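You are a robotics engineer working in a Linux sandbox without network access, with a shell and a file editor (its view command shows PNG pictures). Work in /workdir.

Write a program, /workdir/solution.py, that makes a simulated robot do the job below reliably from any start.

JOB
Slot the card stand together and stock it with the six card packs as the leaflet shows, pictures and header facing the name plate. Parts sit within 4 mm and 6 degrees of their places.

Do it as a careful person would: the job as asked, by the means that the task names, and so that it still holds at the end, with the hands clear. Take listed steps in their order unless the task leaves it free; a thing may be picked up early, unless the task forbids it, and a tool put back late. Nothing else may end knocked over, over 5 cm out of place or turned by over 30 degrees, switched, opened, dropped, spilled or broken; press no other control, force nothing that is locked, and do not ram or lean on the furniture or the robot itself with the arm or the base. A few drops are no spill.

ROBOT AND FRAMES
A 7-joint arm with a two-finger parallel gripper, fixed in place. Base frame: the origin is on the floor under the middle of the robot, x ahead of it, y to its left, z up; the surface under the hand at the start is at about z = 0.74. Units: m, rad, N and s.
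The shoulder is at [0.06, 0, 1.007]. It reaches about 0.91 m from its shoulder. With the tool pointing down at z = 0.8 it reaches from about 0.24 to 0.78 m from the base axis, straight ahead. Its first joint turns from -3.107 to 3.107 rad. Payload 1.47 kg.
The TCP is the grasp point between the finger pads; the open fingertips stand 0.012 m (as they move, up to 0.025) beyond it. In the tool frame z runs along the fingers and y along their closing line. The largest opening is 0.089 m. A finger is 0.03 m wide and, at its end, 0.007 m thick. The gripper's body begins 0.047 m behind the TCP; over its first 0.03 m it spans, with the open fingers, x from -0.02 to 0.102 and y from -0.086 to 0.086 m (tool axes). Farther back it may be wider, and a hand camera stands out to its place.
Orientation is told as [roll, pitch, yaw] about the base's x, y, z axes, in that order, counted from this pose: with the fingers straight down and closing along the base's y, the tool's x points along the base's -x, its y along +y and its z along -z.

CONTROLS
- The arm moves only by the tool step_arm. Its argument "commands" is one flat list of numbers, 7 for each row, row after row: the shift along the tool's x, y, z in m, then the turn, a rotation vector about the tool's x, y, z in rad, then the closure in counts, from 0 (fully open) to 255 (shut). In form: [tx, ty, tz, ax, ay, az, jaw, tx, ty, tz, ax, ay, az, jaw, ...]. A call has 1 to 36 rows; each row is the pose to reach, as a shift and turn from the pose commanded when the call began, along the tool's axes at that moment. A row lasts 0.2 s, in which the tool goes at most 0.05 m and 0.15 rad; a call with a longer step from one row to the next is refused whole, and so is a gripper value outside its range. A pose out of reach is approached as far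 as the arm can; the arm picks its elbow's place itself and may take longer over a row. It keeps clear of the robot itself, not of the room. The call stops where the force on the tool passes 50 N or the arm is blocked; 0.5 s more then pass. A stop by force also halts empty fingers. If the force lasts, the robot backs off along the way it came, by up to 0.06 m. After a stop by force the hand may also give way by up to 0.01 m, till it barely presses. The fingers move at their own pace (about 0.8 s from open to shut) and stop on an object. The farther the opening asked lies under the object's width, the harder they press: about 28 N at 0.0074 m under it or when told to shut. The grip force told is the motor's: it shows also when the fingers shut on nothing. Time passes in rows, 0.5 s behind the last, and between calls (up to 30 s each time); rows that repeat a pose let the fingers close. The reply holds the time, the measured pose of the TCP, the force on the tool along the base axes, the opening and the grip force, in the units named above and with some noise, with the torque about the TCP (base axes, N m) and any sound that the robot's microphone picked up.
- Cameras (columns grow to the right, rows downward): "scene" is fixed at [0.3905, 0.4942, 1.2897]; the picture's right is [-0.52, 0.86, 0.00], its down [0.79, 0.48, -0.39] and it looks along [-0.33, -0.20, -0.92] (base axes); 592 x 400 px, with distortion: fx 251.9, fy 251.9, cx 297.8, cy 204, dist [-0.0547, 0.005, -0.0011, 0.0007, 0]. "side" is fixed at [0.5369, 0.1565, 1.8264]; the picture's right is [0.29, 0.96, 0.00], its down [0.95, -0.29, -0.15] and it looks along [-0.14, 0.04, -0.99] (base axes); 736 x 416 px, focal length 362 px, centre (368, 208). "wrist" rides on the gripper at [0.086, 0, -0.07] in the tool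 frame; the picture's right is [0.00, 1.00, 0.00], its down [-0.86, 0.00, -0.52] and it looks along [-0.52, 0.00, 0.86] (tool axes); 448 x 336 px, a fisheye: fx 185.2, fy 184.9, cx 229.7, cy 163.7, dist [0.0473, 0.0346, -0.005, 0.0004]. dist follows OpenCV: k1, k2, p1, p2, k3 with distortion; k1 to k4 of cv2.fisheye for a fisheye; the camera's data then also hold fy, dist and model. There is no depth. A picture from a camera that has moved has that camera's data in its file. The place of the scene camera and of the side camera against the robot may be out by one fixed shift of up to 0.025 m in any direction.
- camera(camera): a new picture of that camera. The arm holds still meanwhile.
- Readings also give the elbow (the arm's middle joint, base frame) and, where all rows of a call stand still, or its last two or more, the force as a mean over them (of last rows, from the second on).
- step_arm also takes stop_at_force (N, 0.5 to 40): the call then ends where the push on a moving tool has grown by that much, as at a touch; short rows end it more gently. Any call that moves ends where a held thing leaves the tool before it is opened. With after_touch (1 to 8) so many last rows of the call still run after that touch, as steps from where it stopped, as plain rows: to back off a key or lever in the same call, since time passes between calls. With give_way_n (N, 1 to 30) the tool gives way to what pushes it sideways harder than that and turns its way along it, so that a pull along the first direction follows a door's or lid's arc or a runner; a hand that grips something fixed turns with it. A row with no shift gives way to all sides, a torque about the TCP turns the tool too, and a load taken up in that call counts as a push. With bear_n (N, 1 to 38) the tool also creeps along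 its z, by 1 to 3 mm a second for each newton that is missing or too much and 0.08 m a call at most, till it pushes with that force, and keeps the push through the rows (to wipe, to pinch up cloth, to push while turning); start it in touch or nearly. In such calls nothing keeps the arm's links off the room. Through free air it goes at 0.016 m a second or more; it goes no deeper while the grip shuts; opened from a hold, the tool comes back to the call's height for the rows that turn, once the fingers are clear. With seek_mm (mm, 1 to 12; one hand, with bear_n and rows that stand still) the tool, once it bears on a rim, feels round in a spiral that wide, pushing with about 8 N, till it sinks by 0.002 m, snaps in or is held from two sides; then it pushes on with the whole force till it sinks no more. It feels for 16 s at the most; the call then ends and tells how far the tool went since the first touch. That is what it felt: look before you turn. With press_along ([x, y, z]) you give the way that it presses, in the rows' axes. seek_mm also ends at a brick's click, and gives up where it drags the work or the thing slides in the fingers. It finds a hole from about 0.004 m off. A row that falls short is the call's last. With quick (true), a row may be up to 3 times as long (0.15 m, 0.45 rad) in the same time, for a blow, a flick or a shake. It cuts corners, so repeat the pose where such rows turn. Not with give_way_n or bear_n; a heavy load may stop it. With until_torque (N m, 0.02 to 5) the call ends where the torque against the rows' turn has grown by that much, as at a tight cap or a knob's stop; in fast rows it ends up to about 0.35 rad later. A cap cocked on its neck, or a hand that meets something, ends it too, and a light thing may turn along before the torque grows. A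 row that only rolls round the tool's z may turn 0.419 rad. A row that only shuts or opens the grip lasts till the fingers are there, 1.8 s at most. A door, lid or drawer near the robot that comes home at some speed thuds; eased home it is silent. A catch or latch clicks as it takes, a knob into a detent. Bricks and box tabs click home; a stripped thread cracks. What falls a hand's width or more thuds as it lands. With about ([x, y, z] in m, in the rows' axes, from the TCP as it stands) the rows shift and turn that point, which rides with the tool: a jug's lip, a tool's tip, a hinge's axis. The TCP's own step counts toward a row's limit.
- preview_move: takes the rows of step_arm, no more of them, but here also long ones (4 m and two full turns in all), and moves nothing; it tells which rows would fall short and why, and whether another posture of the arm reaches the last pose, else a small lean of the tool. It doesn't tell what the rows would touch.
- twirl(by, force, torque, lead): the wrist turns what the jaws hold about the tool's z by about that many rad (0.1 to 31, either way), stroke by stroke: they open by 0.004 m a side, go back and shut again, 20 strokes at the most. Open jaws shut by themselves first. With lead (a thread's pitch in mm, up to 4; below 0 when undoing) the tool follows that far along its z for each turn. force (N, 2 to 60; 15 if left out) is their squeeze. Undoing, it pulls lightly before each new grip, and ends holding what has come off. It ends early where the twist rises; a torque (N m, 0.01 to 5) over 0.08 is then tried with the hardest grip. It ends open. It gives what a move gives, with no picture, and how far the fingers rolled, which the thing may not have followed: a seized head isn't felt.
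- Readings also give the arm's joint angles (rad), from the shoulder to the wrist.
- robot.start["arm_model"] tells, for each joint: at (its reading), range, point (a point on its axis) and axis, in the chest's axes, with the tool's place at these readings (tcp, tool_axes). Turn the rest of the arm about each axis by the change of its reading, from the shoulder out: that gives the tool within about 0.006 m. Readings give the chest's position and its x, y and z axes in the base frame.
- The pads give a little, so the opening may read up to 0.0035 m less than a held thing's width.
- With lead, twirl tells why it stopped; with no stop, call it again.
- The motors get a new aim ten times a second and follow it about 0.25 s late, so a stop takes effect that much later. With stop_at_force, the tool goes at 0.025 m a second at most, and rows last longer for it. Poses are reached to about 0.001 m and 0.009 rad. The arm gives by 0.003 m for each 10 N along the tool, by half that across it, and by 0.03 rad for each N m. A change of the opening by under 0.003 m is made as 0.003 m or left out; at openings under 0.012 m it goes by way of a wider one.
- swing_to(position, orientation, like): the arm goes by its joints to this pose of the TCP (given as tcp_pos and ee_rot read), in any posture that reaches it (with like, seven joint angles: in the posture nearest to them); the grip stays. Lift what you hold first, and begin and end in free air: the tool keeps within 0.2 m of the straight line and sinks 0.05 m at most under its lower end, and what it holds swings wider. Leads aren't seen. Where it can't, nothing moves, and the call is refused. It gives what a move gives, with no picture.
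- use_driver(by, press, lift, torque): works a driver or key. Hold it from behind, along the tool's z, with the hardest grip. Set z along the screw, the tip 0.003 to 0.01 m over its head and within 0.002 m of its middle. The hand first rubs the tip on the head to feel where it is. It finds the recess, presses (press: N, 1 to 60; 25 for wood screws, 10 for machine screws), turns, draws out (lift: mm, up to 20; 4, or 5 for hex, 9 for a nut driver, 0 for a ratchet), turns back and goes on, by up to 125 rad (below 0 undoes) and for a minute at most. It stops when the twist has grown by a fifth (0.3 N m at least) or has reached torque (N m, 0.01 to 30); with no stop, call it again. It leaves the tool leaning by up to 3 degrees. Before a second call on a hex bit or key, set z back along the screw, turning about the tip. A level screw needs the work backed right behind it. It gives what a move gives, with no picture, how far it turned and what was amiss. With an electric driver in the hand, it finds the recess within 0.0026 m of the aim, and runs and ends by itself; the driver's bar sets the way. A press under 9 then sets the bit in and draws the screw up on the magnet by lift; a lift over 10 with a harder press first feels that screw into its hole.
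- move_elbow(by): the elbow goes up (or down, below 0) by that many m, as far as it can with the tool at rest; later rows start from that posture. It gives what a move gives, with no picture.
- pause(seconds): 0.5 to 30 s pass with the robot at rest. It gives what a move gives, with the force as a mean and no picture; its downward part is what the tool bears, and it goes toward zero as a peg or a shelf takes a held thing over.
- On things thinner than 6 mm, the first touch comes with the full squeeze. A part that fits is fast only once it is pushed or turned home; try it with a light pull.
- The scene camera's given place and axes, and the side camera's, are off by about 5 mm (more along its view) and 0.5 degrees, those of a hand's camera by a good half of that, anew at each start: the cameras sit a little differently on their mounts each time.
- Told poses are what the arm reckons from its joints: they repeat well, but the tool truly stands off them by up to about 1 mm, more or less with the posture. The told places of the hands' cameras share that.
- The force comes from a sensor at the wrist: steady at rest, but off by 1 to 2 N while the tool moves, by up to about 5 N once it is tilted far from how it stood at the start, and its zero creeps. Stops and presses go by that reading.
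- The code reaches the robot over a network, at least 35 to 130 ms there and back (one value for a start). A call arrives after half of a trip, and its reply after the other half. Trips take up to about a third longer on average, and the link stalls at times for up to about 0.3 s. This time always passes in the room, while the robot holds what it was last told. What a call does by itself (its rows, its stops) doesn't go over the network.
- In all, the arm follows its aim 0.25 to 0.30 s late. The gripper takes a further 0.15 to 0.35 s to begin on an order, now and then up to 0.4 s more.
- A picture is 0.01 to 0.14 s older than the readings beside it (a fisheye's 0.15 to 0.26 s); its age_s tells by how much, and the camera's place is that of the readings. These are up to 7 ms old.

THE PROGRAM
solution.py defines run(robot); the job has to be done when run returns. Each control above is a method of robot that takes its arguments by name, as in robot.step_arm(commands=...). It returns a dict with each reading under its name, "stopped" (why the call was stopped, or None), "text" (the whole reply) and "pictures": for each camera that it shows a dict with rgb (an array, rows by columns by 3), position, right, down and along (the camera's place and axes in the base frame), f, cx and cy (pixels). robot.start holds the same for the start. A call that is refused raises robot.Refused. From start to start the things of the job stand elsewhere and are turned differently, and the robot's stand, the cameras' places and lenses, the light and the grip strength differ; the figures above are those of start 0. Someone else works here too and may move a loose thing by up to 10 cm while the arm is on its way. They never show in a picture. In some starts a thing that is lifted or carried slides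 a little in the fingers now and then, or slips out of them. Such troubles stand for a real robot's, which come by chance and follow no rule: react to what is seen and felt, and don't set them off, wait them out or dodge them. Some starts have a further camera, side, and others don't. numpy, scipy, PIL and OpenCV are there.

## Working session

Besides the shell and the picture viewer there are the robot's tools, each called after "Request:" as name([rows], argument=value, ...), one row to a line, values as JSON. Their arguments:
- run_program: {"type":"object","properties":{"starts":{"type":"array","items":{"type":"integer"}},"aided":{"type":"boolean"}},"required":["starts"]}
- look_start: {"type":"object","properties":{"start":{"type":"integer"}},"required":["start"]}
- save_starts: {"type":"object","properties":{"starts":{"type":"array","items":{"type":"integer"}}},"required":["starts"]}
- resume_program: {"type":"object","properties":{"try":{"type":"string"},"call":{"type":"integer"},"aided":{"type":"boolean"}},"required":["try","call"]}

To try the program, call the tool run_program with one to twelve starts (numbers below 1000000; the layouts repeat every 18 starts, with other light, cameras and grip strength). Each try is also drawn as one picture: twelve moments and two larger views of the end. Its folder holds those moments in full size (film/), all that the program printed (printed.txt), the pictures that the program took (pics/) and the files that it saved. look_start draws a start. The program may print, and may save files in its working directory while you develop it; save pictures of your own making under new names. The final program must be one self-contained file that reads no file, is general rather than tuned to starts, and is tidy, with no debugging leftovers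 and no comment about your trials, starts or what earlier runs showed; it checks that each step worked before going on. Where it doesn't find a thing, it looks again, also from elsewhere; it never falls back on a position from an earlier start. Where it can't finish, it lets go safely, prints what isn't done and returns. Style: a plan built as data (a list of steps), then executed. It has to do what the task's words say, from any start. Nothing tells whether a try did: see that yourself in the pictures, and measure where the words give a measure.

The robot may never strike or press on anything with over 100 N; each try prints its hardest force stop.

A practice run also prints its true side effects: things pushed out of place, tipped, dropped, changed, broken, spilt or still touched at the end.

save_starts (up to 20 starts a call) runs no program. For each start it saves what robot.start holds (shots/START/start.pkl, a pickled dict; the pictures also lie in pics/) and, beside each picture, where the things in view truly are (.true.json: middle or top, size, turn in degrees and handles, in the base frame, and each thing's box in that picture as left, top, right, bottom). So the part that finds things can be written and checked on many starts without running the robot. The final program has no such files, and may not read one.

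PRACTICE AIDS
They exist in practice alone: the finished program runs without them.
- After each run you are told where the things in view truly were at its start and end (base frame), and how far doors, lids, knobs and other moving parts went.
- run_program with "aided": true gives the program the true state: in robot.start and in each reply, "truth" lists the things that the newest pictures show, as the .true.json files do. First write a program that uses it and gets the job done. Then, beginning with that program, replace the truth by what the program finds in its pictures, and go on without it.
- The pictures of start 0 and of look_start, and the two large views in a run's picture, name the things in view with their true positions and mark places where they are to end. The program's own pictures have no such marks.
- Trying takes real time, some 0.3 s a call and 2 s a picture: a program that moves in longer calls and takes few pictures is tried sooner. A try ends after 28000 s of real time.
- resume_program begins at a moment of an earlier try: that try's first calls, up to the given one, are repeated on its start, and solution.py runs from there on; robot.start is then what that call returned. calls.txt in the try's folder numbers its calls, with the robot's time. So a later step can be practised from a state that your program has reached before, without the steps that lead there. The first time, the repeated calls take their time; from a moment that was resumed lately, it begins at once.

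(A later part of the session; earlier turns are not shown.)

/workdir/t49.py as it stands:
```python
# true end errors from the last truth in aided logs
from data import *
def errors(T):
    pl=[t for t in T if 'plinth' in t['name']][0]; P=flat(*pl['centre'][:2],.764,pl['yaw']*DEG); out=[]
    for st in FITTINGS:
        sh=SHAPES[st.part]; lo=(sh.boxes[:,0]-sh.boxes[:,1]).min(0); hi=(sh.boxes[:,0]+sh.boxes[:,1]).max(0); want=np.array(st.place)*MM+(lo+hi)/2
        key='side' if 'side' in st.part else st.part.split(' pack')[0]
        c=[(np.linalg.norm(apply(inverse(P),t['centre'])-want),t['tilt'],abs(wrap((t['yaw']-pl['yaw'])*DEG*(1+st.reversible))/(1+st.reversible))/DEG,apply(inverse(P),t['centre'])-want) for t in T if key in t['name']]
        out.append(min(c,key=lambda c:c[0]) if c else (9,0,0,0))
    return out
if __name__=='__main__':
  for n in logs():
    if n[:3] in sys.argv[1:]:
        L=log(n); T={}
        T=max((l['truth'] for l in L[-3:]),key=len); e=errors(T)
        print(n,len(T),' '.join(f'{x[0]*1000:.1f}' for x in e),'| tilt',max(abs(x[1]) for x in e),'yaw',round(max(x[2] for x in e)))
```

```bash
cd /workdir; python3 t102.py 084; grep -n "\*\*\|find\| put \| take " runs/084_start344/detail.txt | sed -n '/move strawberry pack aside w76 lean 0>0/,/centred/p' | cut -c1-170; grep -n -B8 -A6 "t914" runs/083_start160/detail.txt | grep -v "  >>" | cut -c1-170; cat t102.py
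```

```text
084_start336 1.1 1.5 0.6 1.4 0.7 1.0 1.3 1.1 2.0 | (-0.9,-0.3) (0.6,-0.4) (-1.3,0.5) (1.1,1.5) (-1.7,1.2) (0.8,1.3) max 2.1
084_start337 1.2 1.0 0.9 1.2 0.5 0.4 1.0 1.1 1.0 | (-1.2,-0.9) (0.7,0.2) (-1.8,-2.1) (0.0,1.2) (-1.6,-0.7) (-0.6,-0.0) max 2.8
084_start338 1.1 1.2 1.0 0.9 1.4 0.6 1.6 1.5 2.3 | (-0.5,0.9) (1.8,0.6) (-1.2,1.3) (2.4,0.6) (-0.9,-0.1) (2.2,0.1) max 2.5
084_start339 0.9 0.9 0.3 0.6 0.8 0.3 0.6 0.5 1.2 | (-1.1,1.1) (1.1,-0.4) (-0.4,0.0) (1.1,-0.7) (-1.1,0.4) (0.4,-0.4) max 1.6
084_start340 0.7 1.5 1.1 0.7 0.7 0.6 1.2 1.5 1.2 | (-1.6,0.2) (-0.6,0.7) (-0.0,0.3) (1.0,0.8) (-2.4,0.2) (-0.4,0.7) max 2.4
084_start341 1.1 0.1 1.1 1.2 0.6 0.5 1.2 1.5 1.1 | (-1.1,-1.1) (0.7,-0.3) (-0.8,0.3) (0.8,-0.3) (-1.3,1.1) (0.3,0.5) max 1.7
084_start342 0.8 0.9 1.1 1.1 1.0 1.0 1.1 1.5 1.5 | (-0.7,1.2) (1.9,0.7) (-1.4,-1.6) (1.0,0.2) (-1.9,-0.7) (1.1,0.2) max 2.1
084_start343 0.4 1.3 0.4 1.2 1.1 1.0 1.1 2.1 1.2 | (-2.9,0.1) (0.5,0.0) (-2.8,0.3) (0.0,-0.6) (-1.3,0.6) (0.7,0.4) max 2.9
084_start344 0.9 0.9 0.3 0.6 0.9 0.3 0.6 1.5 1.2 | (-0.4,0.4) (1.1,1.1) (-1.8,-0.0) (1.1,0.7) (-0.4,-0.4) (1.1,0.4) max 1.8
084_start345 0.7 1.6 1.2 0.6 0.9 1.3 1.4 1.1 2.0 | (-1.1,1.1) (0.4,0.4) (-1.8,0.0) (0.4,1.4) (-1.1,0.4) (1.1,0.4) max 2.0
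084_start346 1.6 0.8 0.7 1.0 1.3 0.8 1.8 1.5 1.9 | (0.2,1.9) (1.6,0.5) (-1.0,1.2) (1.8,-0.6) (-1.9,1.8) (0.1,-0.6) max 2.6
084_start347 0.4 1.0 1.3 1.0 0.7 0.5 1.4 1.5 1.2 | (-1.0,0.5) (1.8,-0.3) (-2.3,1.9) (1.9,-0.6) (-0.9,-0.2) (1.4,0.4) max 3.0
175:** move strawberry pack aside w76 lean 0>0 f1
176:95 t738 take strawberry pack 0.99/235 d[-0.0 -0.0 -0.1 -0.1 0.1 0.0] hand[-0.8 -0.7 0.8] 
178:96 t744 take strawberry pack 0.94/264 d[-0.4 1.5 1.5 0.9 0.0 0.1] hand[-0.7 -1.3 0.3] 
182:98 t760 put strawberry pack 0.99/235 d[-0.2 -0.1 -1.4 0.0 0.5 -0.0] hand[-0.9 1.7 0.2] low rail:0.36
184:99 t786 take strawberry pack 0.99/226 d[1.5 -0.1 -0.1 -0.2 -0.1 0.0] hand[0.6 0.5 0.7] strawberry pack:0.07
185:** lose strawberry pack
186:** t786 #100 TROUBLE the strawberry pack is not where it was None z0.785
190:  find strawberry pack True 3 0.99/168 0s [759.3 -30.6 783.7  -0.7  -0.8 110.4] sound 0.89
193:103 t839 take strawberry pack 0.13/226 d[-6.3 -0.1 -0.5 0.0 -1.9 0.0] hand[0.5 -0.2 0.9] strawberry pack:0.06
194:** lose strawberry pack
195:** t839 #104 TROUBLE the strawberry pack is not where it was None z0.785
199:  find strawberry pack True 3 0.99/416 1s [754.1 102.5 755.9 -90.2   9.9 -11.6] sound 0.93
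201:** move strawberry pack aside w76 lean 28>62 f0
202:107 t886 take strawberry pack 0.98/90 d[0.1 0.1 -0.0 -0.1 -0.1 -0.0] hand[-0.8 -0.8 1.5] 
204:108 t891 take strawberry pack 0.83/76 d[0.1 1.4 -0.2 -0.2 0.1 -0.1] hand[-0.7 -0.9 0.5] 
208:110 t913 put strawberry pack 0.99/137 d[-0.7 -0.4 0.0 0.1 0.0 0.1] hand[0.8 0.2 1.2] 
210:111 t922 take strawberry pack 0.99/203 d[0.1 0.2 0.2 0.0 -0.0 0.1] hand[-0.2 -0.7 0.8] 
212:112 t928 take strawberry pack 0.91/196 d[-0.3 0.8 -1.1 -0.3 -0.0 0.1] hand[-0.6 -0.8 -0.3] 
219:116 t952 put strawberry pack 0.93/139 d[0.1 0.0 -0.4 0.3 0.1 -0.5] hand[-0.9 -2.1 0.6] 
221:117 t961 take strawberry pack 0.97/204 d[0.1 0.3 0.1 0.0 -0.1 0.0] hand[-0.2 -0.0 0.1] 
223:118 t967 take strawberry pack 0.90/207 d[-0.4 0.4 -1.5 -0.2 -0.0 0.1] hand[0.3 -0.2 0.0] 
232:** centred strawberry pack
203-104 t861 take strawberry pack 0.99/219 d[-0.0 0.0 0.3 0.1 0.1 -0.1] hand[-1.0 0.4 0.2] 
204-  feel False -0.1 0.1 0.0 -0.0 0.2 0.2 | -0.4 -0.2 -0.9
205-105 t866 take strawberry pack 0.92/218 d[0.3 0.8 -0.0 0.0 -0.2 0.2] hand[-1.0 -0.0 -0.2] 
206-  feel False 0.5 0.1 -0.3 -0.0 0.2 0.2 | -0.1 0.3 -1.5
207-106 t876 measure_load strawberry pack 0.96/218 d[-0.3 0.7 0.3 -0.0 -0.0 0.4] hand[1.9 0.3 1.0] 
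208-  feel True 2.2 0.3 -1.7 -0.1 0.3 0.0 | -0.5 0.8 -0.7
209-107 t883 put strawberry pack 0.99/221 d[0.7 -0.3 0.3 -0.1 0.2 0.1] hand[1.4 0.4 1.1] 
210-** move strawberry pack aside w76 lean 28>62 f0
211:108 t914 take strawberry pack 0.09/138 d[-0.7 -0.1 -0.7 0.0 -0.8 0.0] hand[0.6 1.1 -1.3] header:0.34
212-** lose strawberry pack
213:** t914 #109 TROUBLE the strawberry pack is not where it was None z0.810
214-   at ['attempt', 'install', 'advance', 'shift_part', 'shift_part', 'take', 'confirm']
215-  feel False 0.2 0.1 -0.0 0.0 -0.0 -0.0 | -0.7 0.7 -0.9
216-adjust 3 #112 -0.1 -0.5 -8.8 0.0 0.1 0.1 rack:0.98 low :0.85 tall:0.87 tall:0.83 righ:0.81 head:0.75 plin:0.90 stra:0.90 sunf:0.95 sunf:0.92 rose:0.93 rose:0.94 shel:
217-  find strawberry pack True 3 0.98/388 1s [ 434.5 -181.2  755.9  -68.1   72.2  -70.9] sound 0.89
218-adjust 3 #112 -0.1 -0.5 -8.8 0.0 0.1 0.1 rack:0.98 low :0.86 tall:0.87 tall:0.83 righ:0.82 head:0.75 plin:0.90 stra:0.90 sunf:0.95 sunf:0.95 rose:0.93 rose:0.96 shel:
219-** move strawberry pack aside w76 lean 0>0 f1
from t49 import *
for n in logs():
    if n[:3] in sys.argv[1:]:
        L=log(n); T=max((l['truth'] for l in L[-3:]),key=len); e=errors(T)
        print(n,' '.join(f'{x[0]*1000:.1f}' for x in e[:9]),'|',' '.join('(%.1f,%.1f)'%tuple(x[3][:2]*1000) for x in e[9:]),'max %.1f'%(1000*max(x[0] for x in e)))
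```

```bash
cd /workdir; cat build.sh; ls; diff -rq src src_bak_ctx16; wc -l src/*.py
```

```text
#!/bin/bash
cd /workdir; cat src/[a-y]_*.py > solution.py; for f in "$@"; do cat src/$f >> solution.py; done; python3 -c "import ast;ast.parse(open('solution.py').read())"
A3.pkl
R88.npy
base.py
build.sh
carries.pkl
data.py
dev.py
e.py
e055.py
e061.py
e072.py
e1.py
e2.py
e3.py
e4.py
e5.py
e6.py
e7.py
e8.py
e9.py
ed.py
final_v1.py
final_v2.py
final_v3.py
final_v4.py
final_v5.py
final_v6.py
lib0.py
meas.py
mkresume.py
mount3.pkl
o1.txt
o2.txt
o_after.txt
o_before.txt
o_dry.txt
pics
q.pkl
runs
s136.pkl
sheet.py
shots
sol.py
solution.py
src
src_bak_ctx10
src_bak_ctx12
src_bak_ctx13
src_bak_ctx14
src_bak_ctx15
src_bak_ctx15b
src_bak_ctx16
src_bak_ctx4
src_bak_ctx5
src_bak_ctx6
src_bak_ctx7
src_bak_ctx7b
src_bak_ctx8
start0
t1.py
t10.py
t100.py
t101.py
t102.py
t103.py
t104.py
t105.py
t106.py
t107.py
t108.py
t109.py
t11.py
t110.py
t111.py
t12.py
t120.py
t121.py
t122.py
t123.py
t13.py
t130.py
t131.py
t132.py
t133.py
t14.py
t140.py
t141.py
t142.py
t143.py
t144.py
t145.py
t15.py
t16.py
t17.py
t18.py
t19.py
t2.py
t20.py
t21.py
t22.py
t23.py
t24.py
t25.py
t26.py
t27.py
t28.py
t29.py
t3.py
t30.py
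t31.py
t32.py
t33.py
t34.py
t35.py
t36.py
t37.py
t38.py
t39.py
t4.py
t40.py
t41.py
t42.py
t43.py
t44.py
t45.py
t46.py
t47.py
t48.py
t49.py
t5.py
t50.py
t51.py
t52.py
t53.py
t54.py
t55.py
t56.py
t57.py
t58.py
t59.py
t6.py
t60.py
t61.py
t62.py
t63.py
t64.py
t65.py
t66.py
t67.py
t68.py
t69.py
t7.py
t70.py
t71.py
t72.py
t73.py
t74.py
t75.py
t76.py
t77.py
t78.py
t79.py
t8.py
t80.py
t81.py
t82.py
t83.py
t84.py
t85.py
t86.py
t87.py
t88.py
t89.py
t9.py
t90.py
t91.py
t92.py
t93.py
t94.py
t95.py
t96.py
t97.py
t98.py
t99.py
v
   173 src/a_geometry.py
   162 src/b_parts.py
   218 src/c_camera.py
   419 src/d_finder.py
   167 src/e_room.py
   278 src/f_grips.py
   120 src/g_arm.py
    22 src/h_plan.py
   265 src/i_eyes.py
   436 src/j_worker.py
     5 src/z_aim.py
    43 src/z_collect.py
    88 src/z_dev.py
    24 src/z_drop.py
    24 src/z_drop2.py
    23 src/z_drop3.py
    24 src/z_drop4.py
    15 src/z_resume.py
     2 src/z_short.py
    18 src/z_slide.py
     2 src/z_x.py
  2528 total
```

```bash
cd /workdir; ./build.sh; cp solution.py final_v7.py; wc solution.py; awk 'length>120' solution.py; grep -n -i -E "open\(|pickle|truth|debug|trial|start [0-9]|runs?/|np.save|imwrite|TODO" solution.py; sed -n 1,560p solution.py
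```

```text
  2260  14556 116070 solution.py
900:    trials = [(0, 0, 0, body.pose)]
914:            trials.append((signs * sound ** 4 * (0.8 if settled(body) is None else 1), sound, len(trials), body.pose))
917:    if body.shape in STANCES and max(trials)[1] < enough:
920:        if way and max(trials)[1] < enough:
923:    if body.shape not in (*FIXTURES, PACK) and max(trials)[1]:
924:        weigh(hunt.flipped(max(trials)[3][None])[1:], 1)
925:        body.put(max(trials)[3])
928:    poses = np.array([max(trials)[3], max(trials)[3] @ HALF_TURN])
930:    return max(trials)[1]
"""Slots the card stand together and stocks it with the six card packs.

The hand's camera finds every part by fitting its known shape to the pictures. PLAN lists the steps in the leaflet's
order. For each one a Worker picks a grip and a free way, measures the part in the fingers against the stand, lowers it
by feel and checks where it ended. After any trouble it looks again and plans anew from what it sees.
"""
import contextlib
import functools
import itertools
from collections import namedtuple

import cv2
import numpy as np
from scipy.ndimage import distance_transform_edt
from scipy.spatial.transform import Rotation

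MM = 0.001
DEG = np.pi / 180
X, Y, Z = np.eye(3)


class Trouble(Exception):
    """Something did not go as it should."""


# Pictures that make no sense can also upset the arithmetic.
TROUBLES = Trouble, ArithmeticError, LookupError, ValueError


# ---------------------------------------------------------------- poses

def frame(rotation=np.eye(3), position=(0, 0, 0)):
    pose = np.eye(4)
    pose[:3, :3], pose[:3, 3] = rotation, position
    return pose


def shift(x=0.0, y=0.0, z=0.0):
    return frame(position=(x, y, z))


def turn(axis, angle):
    return frame(Rotation.from_rotvec(np.multiply(axis, angle)).as_matrix())


def flat(x, y, z, yaw):
    return shift(x, y, z) @ turn(Z, yaw)


def twist(step):
    return frame(Rotation.from_rotvec(step[3:]).as_matrix(), step[:3])


def untwist(pose):
    return np.r_[pose[:3, 3], Rotation.from_matrix(pose[:3, :3]).as_rotvec()]


def inverse(pose):
    return frame(pose[:3, :3].T, -pose[:3, :3].T @ pose[:3, 3])


def apply(pose, points):
    return np.asarray(points) @ pose[:3, :3].T + pose[:3, 3]


def dot(a, b):
    return np.einsum("...j,...j", a, b)


def unit(vectors):
    return vectors / (np.linalg.norm(vectors, axis=-1, keepdims=True) + 1e-12)


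def yaw_of(pose):
    return np.arctan2(pose[1, 0], pose[0, 0])


def lean_of(tools):
    return np.arccos(np.clip(-tools[..., 2, 2], -1, 1))


def wrap(angle):
    return (angle + np.pi) % (2 * np.pi) - np.pi


def apart(a, b):
    """Distance and angle between two poses."""
    step = untwist(inverse(a) @ b)
    return np.linalg.norm(step[:3]), np.linalg.norm(step[3:])


# ---------------------------------------------------------------- shapes

EDGE_SPACING = 1.25 * MM


def box(x, y, z):
    """A box from its spans in mm, as its middle and half size in m."""
    spans = np.array([x, y, z], float) * MM
    return np.array([spans.mean(1), np.ptp(spans, axis=1) / 2])


def within(boxes, points):
    return (np.abs(points[:, None] - boxes[:, 0]) < boxes[:, 1]).all(2).any(1)


def lowest(pose, boxes):
    return (apply(pose, boxes[:, 0])[:, 2] - boxes[:, 1] @ np.abs(pose[2, :3])).min()


def oblong(u, v):
    return [(u[0], v[0]), (u[1], v[0]), (u[1], v[1]), (u[0], v[1])]


def prism(outline, axis, span, only=None):
    """Edges of an anticlockwise outline (mm) drawn out along an axis.

    An edge is its two ends and, for each of its faces, the normal and the way across.
    """
    w, u, v = np.roll(np.eye(3), -axis, axis=0)
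    ring = [(a * u + b * v) * MM for a, b in outline]
    low, high = (w * s * MM for s in span)
    edges = []
    for k, here in enumerate(ring):
        before, after = ring[k - 1], ring[(k + 1) % len(ring)]
        out, last = unit(np.cross(after - here, w)), unit(np.cross(here - before, w))
        depth = -out * min(np.ptp(np.array(ring) @ out), 0.03)
        edges.append((here + high, after + high, w, depth, out, low - high))
        edges.append((here + low, after + low, -w, depth, out, high - low))
        if np.cross(last, out) @ w > 0.5:
            edges.append((here + low, here + high, last, before - here, out, after - here))
    return [e for e in edges if only is None or only((e[0] + e[1]) / 2 / MM)]


def mark(outline, axis, level, facing):
    """Edges of an outline drawn on a face."""
    edges = prism(outline, axis, (level, level))
    normal = np.eye(3)[axis] * facing
    return [(a, b, normal, across, normal, -unit(across)) for a, b, n, across, _, _ in edges if n[axis] > 0.5]


class Shape:
    """A thing's edges, as points to look for in pictures, and the boxes that it fills."""

    def __init__(self, edges, boxes):
        self.boxes = np.array(boxes)
        rows, order = [], []
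        for a, b, *faces in edges:
            half = max(0, int((np.linalg.norm(b - a) / 2 - 1.2 * MM) / EDGE_SPACING))
            ticks, tangent = range(-half, half + 1), unit(b - a)
            order += ticks
            rows += [[(a + b) / 2 + tangent * k * EDGE_SPACING, tangent, *faces] for k in ticks]
        rows = np.array(rows).reshape(-1, 6, 3)
        self.points, self.tangents, self.order = rows[:, 0], rows[:, 1], np.array(order, int)
        self.normals, self.across = rows[:, [2, 4]], rows[:, [3, 5]]


class Body:
    """A thing with a pose, which may ride on another."""

    def __init__(self, name, shape, pose, parent=None):
        self.name, self.shape, self.local, self.parent = name, shape, pose, parent

    @property
    def pose(self):
        return self.local if self.parent is None else self.parent.pose @ self.local

    def put(self, pose, parent=None):
        self.parent = parent
        self.local = pose if parent is None else inverse(parent.pose) @ pose

    def chain(self):
        return [self] + (self.parent.chain() if self.parent else [])

# ---------------------------------------------------------------- the robot

SHOULDER = np.array([0.06, 0.0, 1.007])
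DOWN = frame(np.diag([-1.0, 1.0, -1.0]))
CAMERA = shift(0.0863, 0, -0.0687) @ turn(Y, -31.18 * DEG) @ turn(Z, 90 * DEG)
FULL_OPENING = 0.0889


def fingertip(width):
    """How far the fingertips stand beyond the TCP at an opening."""
    return np.sqrt(0.055 ** 2 - (width / 2 - 0.009) ** 2) - 0.0299


@functools.lru_cache(maxsize=64)
def hand_boxes(width):
    """The hand in the tool frame: each finger from its pad up, then body and wrist, and last the camera."""
    half, tip = width / 2 / MM, fingertip(width) / MM
    boxes = []
    for side in (1, -1):
        for wide, y, z in ((15.5, (0, 7), (39, 0)), (9, (7, 13.5), (39, 9.5)), (15.5, (0, 18), (52, 38)),
                           (13, (0, 35), (72, 51))):
            boxes.append(box((-wide, wide), (side * (half + y[0]), side * (half + y[1])), (tip - z[0], tip - z[1])))
        boxes.append(box((-8, 8), (side * 30, side * (52 + 0.78 * half)), (-85, -33 - 0.3 * half)))
    return np.array(boxes + [box((-27, 27), (-52, 52), (-90, -45)), box((-36, 36), (-52, 52), (-150, -90)),
                             box((-58, -30), (-22, 22), (-123, -81)), box((-52, 52), (-52, 52), (-290, -150)),
                             box((70, 113), (-14, 14), (-102, -62)), box((30, 80), (-7, 7), (-135, -88))])


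def reach_left(tool):
    """How much farther the arm could stretch at this pose."""
    axis = tool[..., :3, 2]
    wrist = tool[..., :3, 3] - 0.247 * axis - SHOULDER
    return 0.6488 - np.hypot((wrist * axis).sum(-1), np.linalg.norm(np.cross(wrist, axis), axis=-1) - 0.076)


WRIST_BOXES = np.array([box((-62, 125), (-70, 70), (-60, 55))])
FOREARM_BOXES = np.array([box((-330, 0), (-65, 65), (-62, 62))])
UPPER_ARM, FOREARM = 0.2977, 0.3512


def posture(tools):
    """With the elbow up: the wrist from the shoulder, the way from it across to the tool's axis, and the forearm."""
    axis = tools[..., :3, 2]
    top = tools[..., :3, 3] - 0.247 * axis - SHOULDER
    outward = top
    for _ in range(3):
        across = unit(outward - axis * dot(outward, axis)[..., None])
        wrist = top - 0.076 * across
        span, along = np.linalg.norm(wrist, axis=-1, keepdims=True), unit(wrist)
        bend = np.arccos(np.minimum(1, (FOREARM ** 2 + span ** 2 - UPPER_ARM ** 2) / (2 * FOREARM * span)))
        below = unit(along * along[..., 2:] - Z)
        forearm, outward = (along * np.cos(a) + below * np.sin(a) for a in (bend, bend + 0.22))
    return wrist, across, forearm


def wrist_turn(tools):
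    """How far the last joint is from the middle of its range. In the arm's own plane the wrist only bends."""
    wrist, across, _ = posture(tools)
    axis, sideways = tools[..., :3, 2], unit(np.cross(Z, wrist))
    across = np.where(np.abs(dot(axis, sideways))[..., None] < 0.07, np.cross(axis, sideways), across)
    return np.arctan2(dot(across, tools[..., :3, 1]), dot(across, tools[..., :3, 0]))


def arm_links(tool):
    """Pose and boxes of the wrist and of the forearm."""
    wrist, across, forearm = posture(tool)
    axis, sideways = tool[:3, 2], unit(np.cross(Z, wrist))
    return [(frame(np.array([across, np.cross(axis, across), axis]).T, SHOULDER + wrist), WRIST_BOXES),
            (frame(np.array([forearm, sideways, np.cross(forearm, sideways)]).T, SHOULDER + wrist), FOREARM_BOXES)]


# ---------------------------------------------------------------- the kit (mm)

TABLE, MAT = 0.740, 0.746
PLY = (-2.5, 2.5)
SLOT_ROWS = (-52.5, -17.5, 17.5, 52.5)
STEP_TOPS = (42, 76, 110, 144)


def notch(middle, mouth, floor):
    """A slot with a chamfered mouth, as it is met going anticlockwise round a panel."""
    way = np.sign(floor - mouth)
    half = [(4.7, mouth), (3.2, mouth + 3 * way), (3.2, floor)]
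    return [(middle - way * w, v) for w, v in half] + [(middle + way * w, v) for w, v in half[::-1]]


def side_shape(inward):
    outline = [(-65, 11.5), (-55, 11.5), (-55, 0), (55, 0), (55, 11.5), (65, 11.5)]
    boxes, edges = [box(PLY, (-55, 55), (0, 12))], []
    for row, top in zip(SLOT_ROWS[::-1], STEP_TOPS[::-1]):
        outline += [(min(row + 13.1, 65), top), *notch(row, top, top - 16), (max(row - 12.4, -65), top)]
        boxes.append(box(PLY, (row - 12.4, 65), (max(top - 34, 11.5), top)))
        if top > STEP_TOPS[0]:
            boxes.append(box(PLY, (row - 17, row), (top - 34, top - 17)))
            ledge = sorted((2.5 * inward, 9.5 * inward)), (row - 28.5, row - 6.5), (top - 64, top - 59)
            boxes.append(box(*ledge))
            edges += prism(oblong(*ledge[:2]), 2, ledge[2], lambda at: abs(at[0]) > 4 and at[2] > top - 60)
    return Shape(edges + prism(outline, 0, PLY), boxes)


def panel_shape(height, depth, arch=0):
    top = [(80 * np.cos(a), height + arch * np.sin(a)) for a in np.linspace(0, np.pi, 15)] if arch else []
    outline = [(-98, 0), *notch(-85, 0, depth), *notch(85, 0, depth), (98, 0), (98, height), *top, (-98, height)]
    boxes = [box((-98, 98), PLY, (0, height))]
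    boxes += [box((-x, x), PLY, (height, z - 0.3)) for x, z in top[1:7]]
    return Shape(prism([(z, x) for x, z in outline[::-1]], 1, PLY), boxes)


def block_shape(*blocks, marks=(), only=None):
    edges = [edge for x, y, z in blocks for edge in prism(oblong(x, y), 2, z, only)]
    return Shape(edges + list(marks), [box(*block) for block in blocks])


PLINTH = block_shape(((-105, 105), (-75, 75), (-18, 0)), only=lambda at: at[2] > -5 and at[1] > -70,
                     marks=[edge for x in (-85, 85) for edge in mark(oblong((x - 3.2, x + 3.2), (-56, 56)), 2, 0, 1)])
LEFT_SIDE, RIGHT_SIDE = side_shape(1), side_shape(-1)
LOW_RAIL, TALL_RAIL, HEADER = panel_shape(38, 12.5), panel_shape(72, 46.5), panel_shape(100, 46.5, arch=25)
SHELF = block_shape(((-81, 81), (-14.4, 14.4), (0, 4)), ((-2, 2), (-14.4, 14.4), (4, 53)))
PACK = block_shape(((-38, 38), (-10, 10), (-38, 38)), marks=mark(oblong((-30.5, 30.5), (-30.5, 30.5)), 1, -10, -1))
FRONT = PACK.normals[..., 1] < -0.5
PACK.across[FRONT] = 7.5 * MM * unit(PACK.across[FRONT])
RACK = block_shape(((-60, 60), (-14, 264), (0, 18)), only=lambda at: at[2] > 10)
LEAFLET = block_shape(((-211, 211), (0, 303), (-4, 0)))

SHAPES = {"left side": LEFT_SIDE, "right side": RIGHT_SIDE, "low rail": LOW_RAIL, "tall rail": TALL_RAIL,
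          "header": HEADER, "shelf": SHELF, "rose pack": PACK, "sunflower pack": PACK, "strawberry pack": PACK}

FIXTURES = PLINTH, RACK
PLYWOOD = LEFT_SIDE, RIGHT_SIDE, LOW_RAIL, TALL_RAIL, SHELF
QUARTERS = [turn(Y, k * 90 * DEG) for k in range(4)]
HALF_TURN = turn(Z, np.pi)
FLIPS = np.eye(4), HALF_TURN

# How a thing may be found on a level face.
LIES = {shape: [np.eye(4), *(turn(axis, angle * DEG) for axis in axes for angle in (-90, 90))] for shape, axes in (
    (PLINTH, ()), (RACK, ()), (PACK, [X]), (SHELF, [X]), (LOW_RAIL, [X]), (TALL_RAIL, [X]), (HEADER, [X]),
    (LEFT_SIDE, [Y]), (RIGHT_SIDE, [Y]))}

# How a part may be set down on the mat, best first.
RESTS = {shape: LIES[shape][1:] for shape in (LEFT_SIDE, RIGHT_SIDE, LOW_RAIL, TALL_RAIL, HEADER)}
RESTS.update({SHELF: LIES[SHELF] + [turn(Y, angle * DEG) for angle in (-148.2, 148.2)],
              PACK: LIES[PACK] + QUARTERS[1:]})
RESTS = {shape: [shift(*-apply(lie, shape.points.mean(0))[:2], -lowest(lie, shape.boxes)) @ lie for lie in lies]
         for shape, lies in RESTS.items()}

# How a panel can stand in a slot of the rack.
STANCES = {shape: [np.eye(4), *(shift(z=0.098) @ QUARTERS[k] @ shift(z=-height / 2) for k in (1, 3))]
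           for shape, height in ((LOW_RAIL, 0.038), (TALL_RAIL, 0.072), (HEADER, 0.1))}
STANCES.update({shape: [turn(Z, -90 * DEG), turn(Z, -90 * DEG) @ shift(z=0.065) @ turn(X, -90 * DEG) @ shift(z=-0.072)]
                for shape in (LEFT_SIDE, RIGHT_SIDE)})

# The panels as they are packed, in the frame of the rack, whose origin lies on the mat under the first slot.
RACK_SLOTS = [(name, flat(0, y * MM, 0.006, yaw * DEG)) for name, y, yaw in (
    ("low rail", 0, 0), ("tall rail", 45, 0), ("tall rail", 90, 0),
    ("left side", 140, -90), ("right side", 195, -90), ("header", 250, 0))]

# The bench, in a frame on the middle of the mat: mat, table and the bounds of the working space.
BENCH = block_shape(((-389, 389), (-284, 284), (-6, 0)), ((-670, 620), (-300, 590), (-50, -6)),
                    ((650, 700), (-900, 900), (0, 900)), only=lambda at: at[2] > -1 and at[0] < 400)
MAT_SIZE = 2 * BENCH.boxes[0, 1, :2]
LEAFLET_PLACE = shift(0, 0.0843, 0.0036) @ turn(X, 60 * DEG)

# ---------------------------------------------------------------- pictures

LENS_CIRCLE = 222
EDGE_NOISE = 0.8
PROFILE_STEP = 0.25


class Picture:
    """A picture in linear light, with its lens, the hand that took it and the camera's mount on that hand."""

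    def __init__(self, data, mount, width):
        self.rgb = data["rgb"].astype(np.float32) ** 2 / 255
        axes = np.array([data["right"], data["down"], data["along"]]).T
        told = frame(Rotation.from_matrix(axes).as_matrix(), data["position"])
        self.hand, self.mount, self.width = Body("hand", None, told @ inverse(CAMERA)), mount, width
        self.focal = np.array([data["f"], data.get("fy", data["f"])])
        self.centre = np.array([data["cx"], data["cy"]])
        self.dist = data["dist"]
        spots = self.grid()[60:280:7, 70:380:7].reshape(-1, 2)
        self.grain = np.percentile(edge_profiles(self, spots, np.tile((0.6, 0.8), (len(spots), 1)), PROFILE_STEP), 45)

    @property
    def pose(self):
        return self.hand.pose @ self.mount.local

    def bend(self, angle):
        k, a2 = self.dist, angle * angle
        return angle * (1 + a2 * (k[0] + a2 * (k[1] + a2 * (k[2] + a2 * k[3]))))

    def pixels(self, local):
        """Pixels of points given in the camera's frame."""
        off = np.hypot(local[..., 0], local[..., 1]) + 1e-12
        return local[..., :2] * (self.bend(np.arctan2(off, local[..., 2])) / off)[..., None] * self.focal + self.centre

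    def project(self, points):
        return self.pixels(apply(inverse(self.pose), points))

    def grid(self):
        return np.stack(np.indices(self.rgb.shape[:2])[::-1], axis=-1)

    def rays(self):
        """The direction of each pixel, in the base frame."""
        plane, angles = (self.grid() - self.centre) / self.focal, np.linspace(0, 1.5, 200)
        angle = np.interp(np.linalg.norm(plane, axis=-1, keepdims=True), self.bend(angles), angles)
        return np.dstack([unit(plane) * np.sin(angle), np.cos(angle)]) @ self.pose[:3, :3].T

    def inside(self, pixels, margin=3):
        framed = (pixels > margin) & (pixels < np.array(self.rgb.shape[1::-1]) - 1 - margin)
        return framed.all(-1) & (np.linalg.norm(pixels - self.centre, axis=-1) < LENS_CIRCLE - margin)


def sample(image, pixels, method=cv2.INTER_LINEAR):
    grid = pixels.astype(np.float32).reshape(-1, pixels.shape[-2], 2)
    values = cv2.remap(image, grid, None, method)
    return values.reshape(pixels.shape[:-1] + image.shape[2:])


def hidden(eye, points, pose, boxes, grow=0.0):
    """Which points lie behind one of the boxes, seen from the eye."""
    back = inverse(pose)
    start = apply(back, points)
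    way = apply(back, eye) - start
    way = np.where(np.abs(way) < 1e-9, 1e-9, way)[:, None]
    middle = (boxes[:, 0] - start[:, None]) / way
    half = (boxes[:, 1] + grow) / np.abs(way)
    return (np.maximum((middle - half).max(-1), 0) < np.minimum((middle + half).min(-1), 1)).any(-1)


def in_view(picture, points, things):
    """Which points neither the hand nor one of these things hides."""
    eye, shows = picture.pose[:3, 3], np.ones(len(points), bool)
    points = points + 0.004 * unit(eye - points)
    blockers = [(body.pose, body.shape.boxes, MM) for body in things if body.shape is not BENCH]
    for pose, boxes, grow in [(picture.hand.pose, hand_boxes(picture.width)[:-2], 2 * MM), *blockers]:
        if shows.any():
            shows[shows] = ~hidden(eye, points[shows], pose, boxes, grow)
    return shows


def give(x=0.0, y=0.0, z=0.0, roll=0.0, pitch=0.0, yaw=0.0):
    """How far a pose may be off, along and about its own axes, in mm and degrees."""
    return np.r_[np.array([x, y, z]) * MM, np.array([roll, pitch, yaw]) * DEG] + 1e-7


def clear_edges(picture, body, things):
    """The edge points of a body that the picture shows well: their numbers, pixels and normals."""
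    shape, pose, eye = body.shape, body.pose, picture.pose[:3, 3]
    to_camera = inverse(picture.pose) @ pose
    pixels = picture.pixels(apply(to_camera, shape.points))
    along = picture.pixels(apply(to_camera, shape.points + EDGE_SPACING * shape.tangents)) - pixels
    stride = np.ceil(2.2 / np.linalg.norm(along, axis=1).clip(1e-3)).astype(int)
    index = np.flatnonzero(picture.inside(pixels, 6) & (stride < 12) & (shape.order % stride == 0))
    points, normals = shape.points[index], unit(along)[:, ::-1] * (1, -1)
    facing = np.einsum("nkj,nj->nk", shape.normals[index], apply(inverse(pose), eye) - points) > 0
    spread = picture.pixels(apply(to_camera, points[:, None] + shape.across[index])) - pixels[index, None]
    spread = np.abs(np.einsum("nkj,nj->nk", spread, normals[index])) * facing
    index = index[(spread >= 2.4).any(1) & ~((spread > 0.35) & (spread < 2.4)).any(1)]
    raised = apply(pose, shape.points + 0.3 * MM * shape.normals.sum(1))
    index = index[~hidden(eye, raised[index], pose, shape.boxes)]
    index = index[in_view(picture, raised[index], [other for other in things if other is not body])]
    return index, pixels[index], normals[index]


def edge_profiles(picture, pixels, normals, reach):
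    """How strong a colour step there is at each offset from the pixels, along their normals."""
    count = int(reach / PROFILE_STEP) + 3
    lines = pixels[:, None] + PROFILE_STEP * np.arange(-count, count + 1)[:, None] * normals[:, None]
    sideways = (normals[:, ::-1] * (1, -1))[:, None]
    colours = sum(sample(picture.rgb, lines + k * sideways, cv2.INTER_CUBIC) for k in (-1, 0, 1)) / 3
    slope = colours[:, 6:] - colours[:, :-6]
    grey = slope.mean(-1, keepdims=True)
    level = 1.6 * cv2.blur(colours.mean(-1), (21, 1))[:, 3:-3].clip(0) + 4
    return np.sqrt(grey[..., 0] ** 2 + 1.5 * ((slope - grey) ** 2).sum(-1)) / level


def nearest_edges(profiles):
    """The likeliest edge in each profile: its offset and its strength."""
    left, middle, right = profiles[:, :-2], profiles[:, 1:-1], profiles[:, 2:]
    at = PROFILE_STEP * (np.arange(middle.shape[1]) - middle.shape[1] // 2)
    rank = np.sqrt(middle) * np.exp(-(at / at[-1]) ** 2) * ((middle >= left) & (middle > right))
    rows, best = np.arange(len(profiles)), rank.argmax(1)
    left, middle, right = left[rows, best], middle[rows, best], right[rows, best]
    fine = 0.5 * (left - right) / np.minimum(left - 2 * middle + right, -1e-6)
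    return at[best] + PROFILE_STEP * fine.clip(-0.8, 0.8), middle * (rank[rows, best] > 0)


def edge_slopes(picture, body, index, normals, movers):
    """The pixels of edge points, and how far each goes along its normal with each shift and turn of each mover."""
    back = inverse(picture.pose)
    local = apply(back @ body.pose, body.shape.points[index])
    pixels = picture.pixels(local)
    slope = ((picture.pixels(local[:, None] + 1e-5 * np.eye(3)) - pixels[:, None]) * normals[:, None]).sum(-1) / 1e-5
    rows = np.zeros((len(index), len(movers), 6))
    links = [(link, back @ link.pose, 1) for link in body.chain()]
    for link, pose, sign in [*links, (picture.hand, back @ picture.hand.pose, -1), (picture.mount, np.eye(4), -1)]:
        if link in movers:
            both = np.hstack([slope @ pose[:3, :3], np.cross(local - pose[:3, 3], slope) @ pose[:3, :3]])
            rows[:, movers.index(link)] += sign * both
    return pixels, rows


def best_move(profiles, offsets, slopes):
    """The move, in units of its give, that brings the most points onto edges; found by narrowing samples."""
    random = np.random.default_rng(0)
    spread = np.percentile(np.linalg.norm(slopes, axis=1), 80)
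    tries, size = np.vstack([np.zeros(6), 1.2 * random.normal(size=(900, 6))]), 1.0
    while True:
        blur = int(0.3 * size * spread / PROFILE_STEP)
        table = cv2.dilate(profiles / (profiles + 0.1), np.ones((1, 2 * blur + 1)))
        at = ((offsets + tries @ slopes.T) / PROFILE_STEP + table.shape[1] / 2).astype(int).clip(0, table.shape[1] - 1)
        best = tries[np.argsort(0.15 * (tries ** 2).sum(1) - table[np.arange(len(table)), at].sum(1))[:20]]
        if size * spread < 0.7:
            return best[0]
        size *= 0.4
        tries = np.vstack([best, np.repeat(best, 20, axis=0) + size * random.normal(size=(400, 6))])


def fit(pictures, bodies, things, free):
    """Moves what is free, each within its give, till the bodies' edges lie on the edges in the pictures.

    Gives, for each body, how many edge points were found and how many should show, for the edges along each axis.
    """
    movers, sigma = list(free), np.array(list(free.values()))
    total = np.zeros_like(sigma)

    def visible():
        sights = [(picture, body, *clear_edges(picture, body, things)) for picture in pictures for body in bodies]
        return [sight for sight in sights if len(sight[2])]

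    def advance(step):
        total[:] += step
        for mover, part in zip(movers, step * sigma):
            mover.local = mover.local @ twist(part)

    sights = visible()
    if sights and movers:
        slopes = sigma * np.vstack([edge_slopes(p, body, index, normals, movers)[1]
                                    for p, body, index, _, normals in sights])
        spread = np.linalg.norm(slopes, axis=2)
        reach = min(3 * np.percentile(np.linalg.norm(spread, axis=1), 99) + 2, 40)
        profiles = np.vstack([edge_profiles(p, pixels, normals, reach) for p, _, _, pixels, normals in sights])
        step = np.zeros_like(sigma)
        for k in np.flatnonzero(spread.max(0) > 1):
            mine = spread[:, k] > 1e-3
            step[k] = best_move(profiles[mine], np.einsum("nmj,mj->n", slopes[mine], step), slopes[mine, k])
        advance(step)
    for reach in (3, 2, 1.75)[:3 if movers else 1]:
        matches, found = [], {body: np.zeros((2, 3)) for body in bodies}
        for picture, body, index, pixels, normals in visible():
            offset, strength = nearest_edges(edge_profiles(picture, pixels, normals, reach))
            weight = np.clip((strength - 1.2 * picture.grain) / 0.1, 0, 1)
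            hits = (strength > 2.5 * picture.grain) & (np.abs(offset) < 1)
            axes = np.abs(body.shape.tangents[index]).argmax(1)
            found[body] += np.bincount(axes, hits, 3), np.bincount(axes, None, 3)
            matches.append((picture, body, index, pixels + offset[:, None] * normals, normals, weight))
        for scale in np.geomspace(reach / 2, reach / 4.5, 3 if movers else 0):
            matrix, vector = np.eye(total.size), -total.ravel()
            for picture, body, index, target, normals, weight in matches:
                pixels, rows = edge_slopes(picture, body, index, normals, movers)
                rows, miss = (rows * sigma).reshape(len(index), -1), ((target - pixels) * normals).sum(1)
                trust = weight / (1 + (miss / scale) ** 2) ** 2 / EDGE_NOISE ** 2
                matrix += rows.T @ (rows * trust[:, None])
                vector += rows.T @ (trust * miss)
            advance(np.linalg.solve(matrix, vector).reshape(total.shape))
    return found


def share(found, doubt=2):
    """What part of a thing's edges was found, with some more points counted as not found."""
    hits, count = found.sum(1)
    return hits / (count + doubt)


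def amiss(found, least):
    """Whether too few edges were found, in all or along one axis, for a thing to be where it was looked for."""
    hits, count = found
    return hits.sum() + 5 < least * count.sum() or (hits + 3 < 0.75 * least * count).any()


# ---------------------------------------------------------------- finding things

GROUND = np.stack(np.meshgrid(np.arange(-1.2, 1.3, 0.006), np.arange(-1.2, 1.2, 0.006), MAT), axis=-1)[:, :, 0]
SPACE = np.mgrid[-0.36:0.6:0.009, -0.31:0.34:0.009, 0.002:0.2:0.012].reshape(3, -1).T
GOOD_FIT, FAIR_FIT = 0.76, 0.66
```

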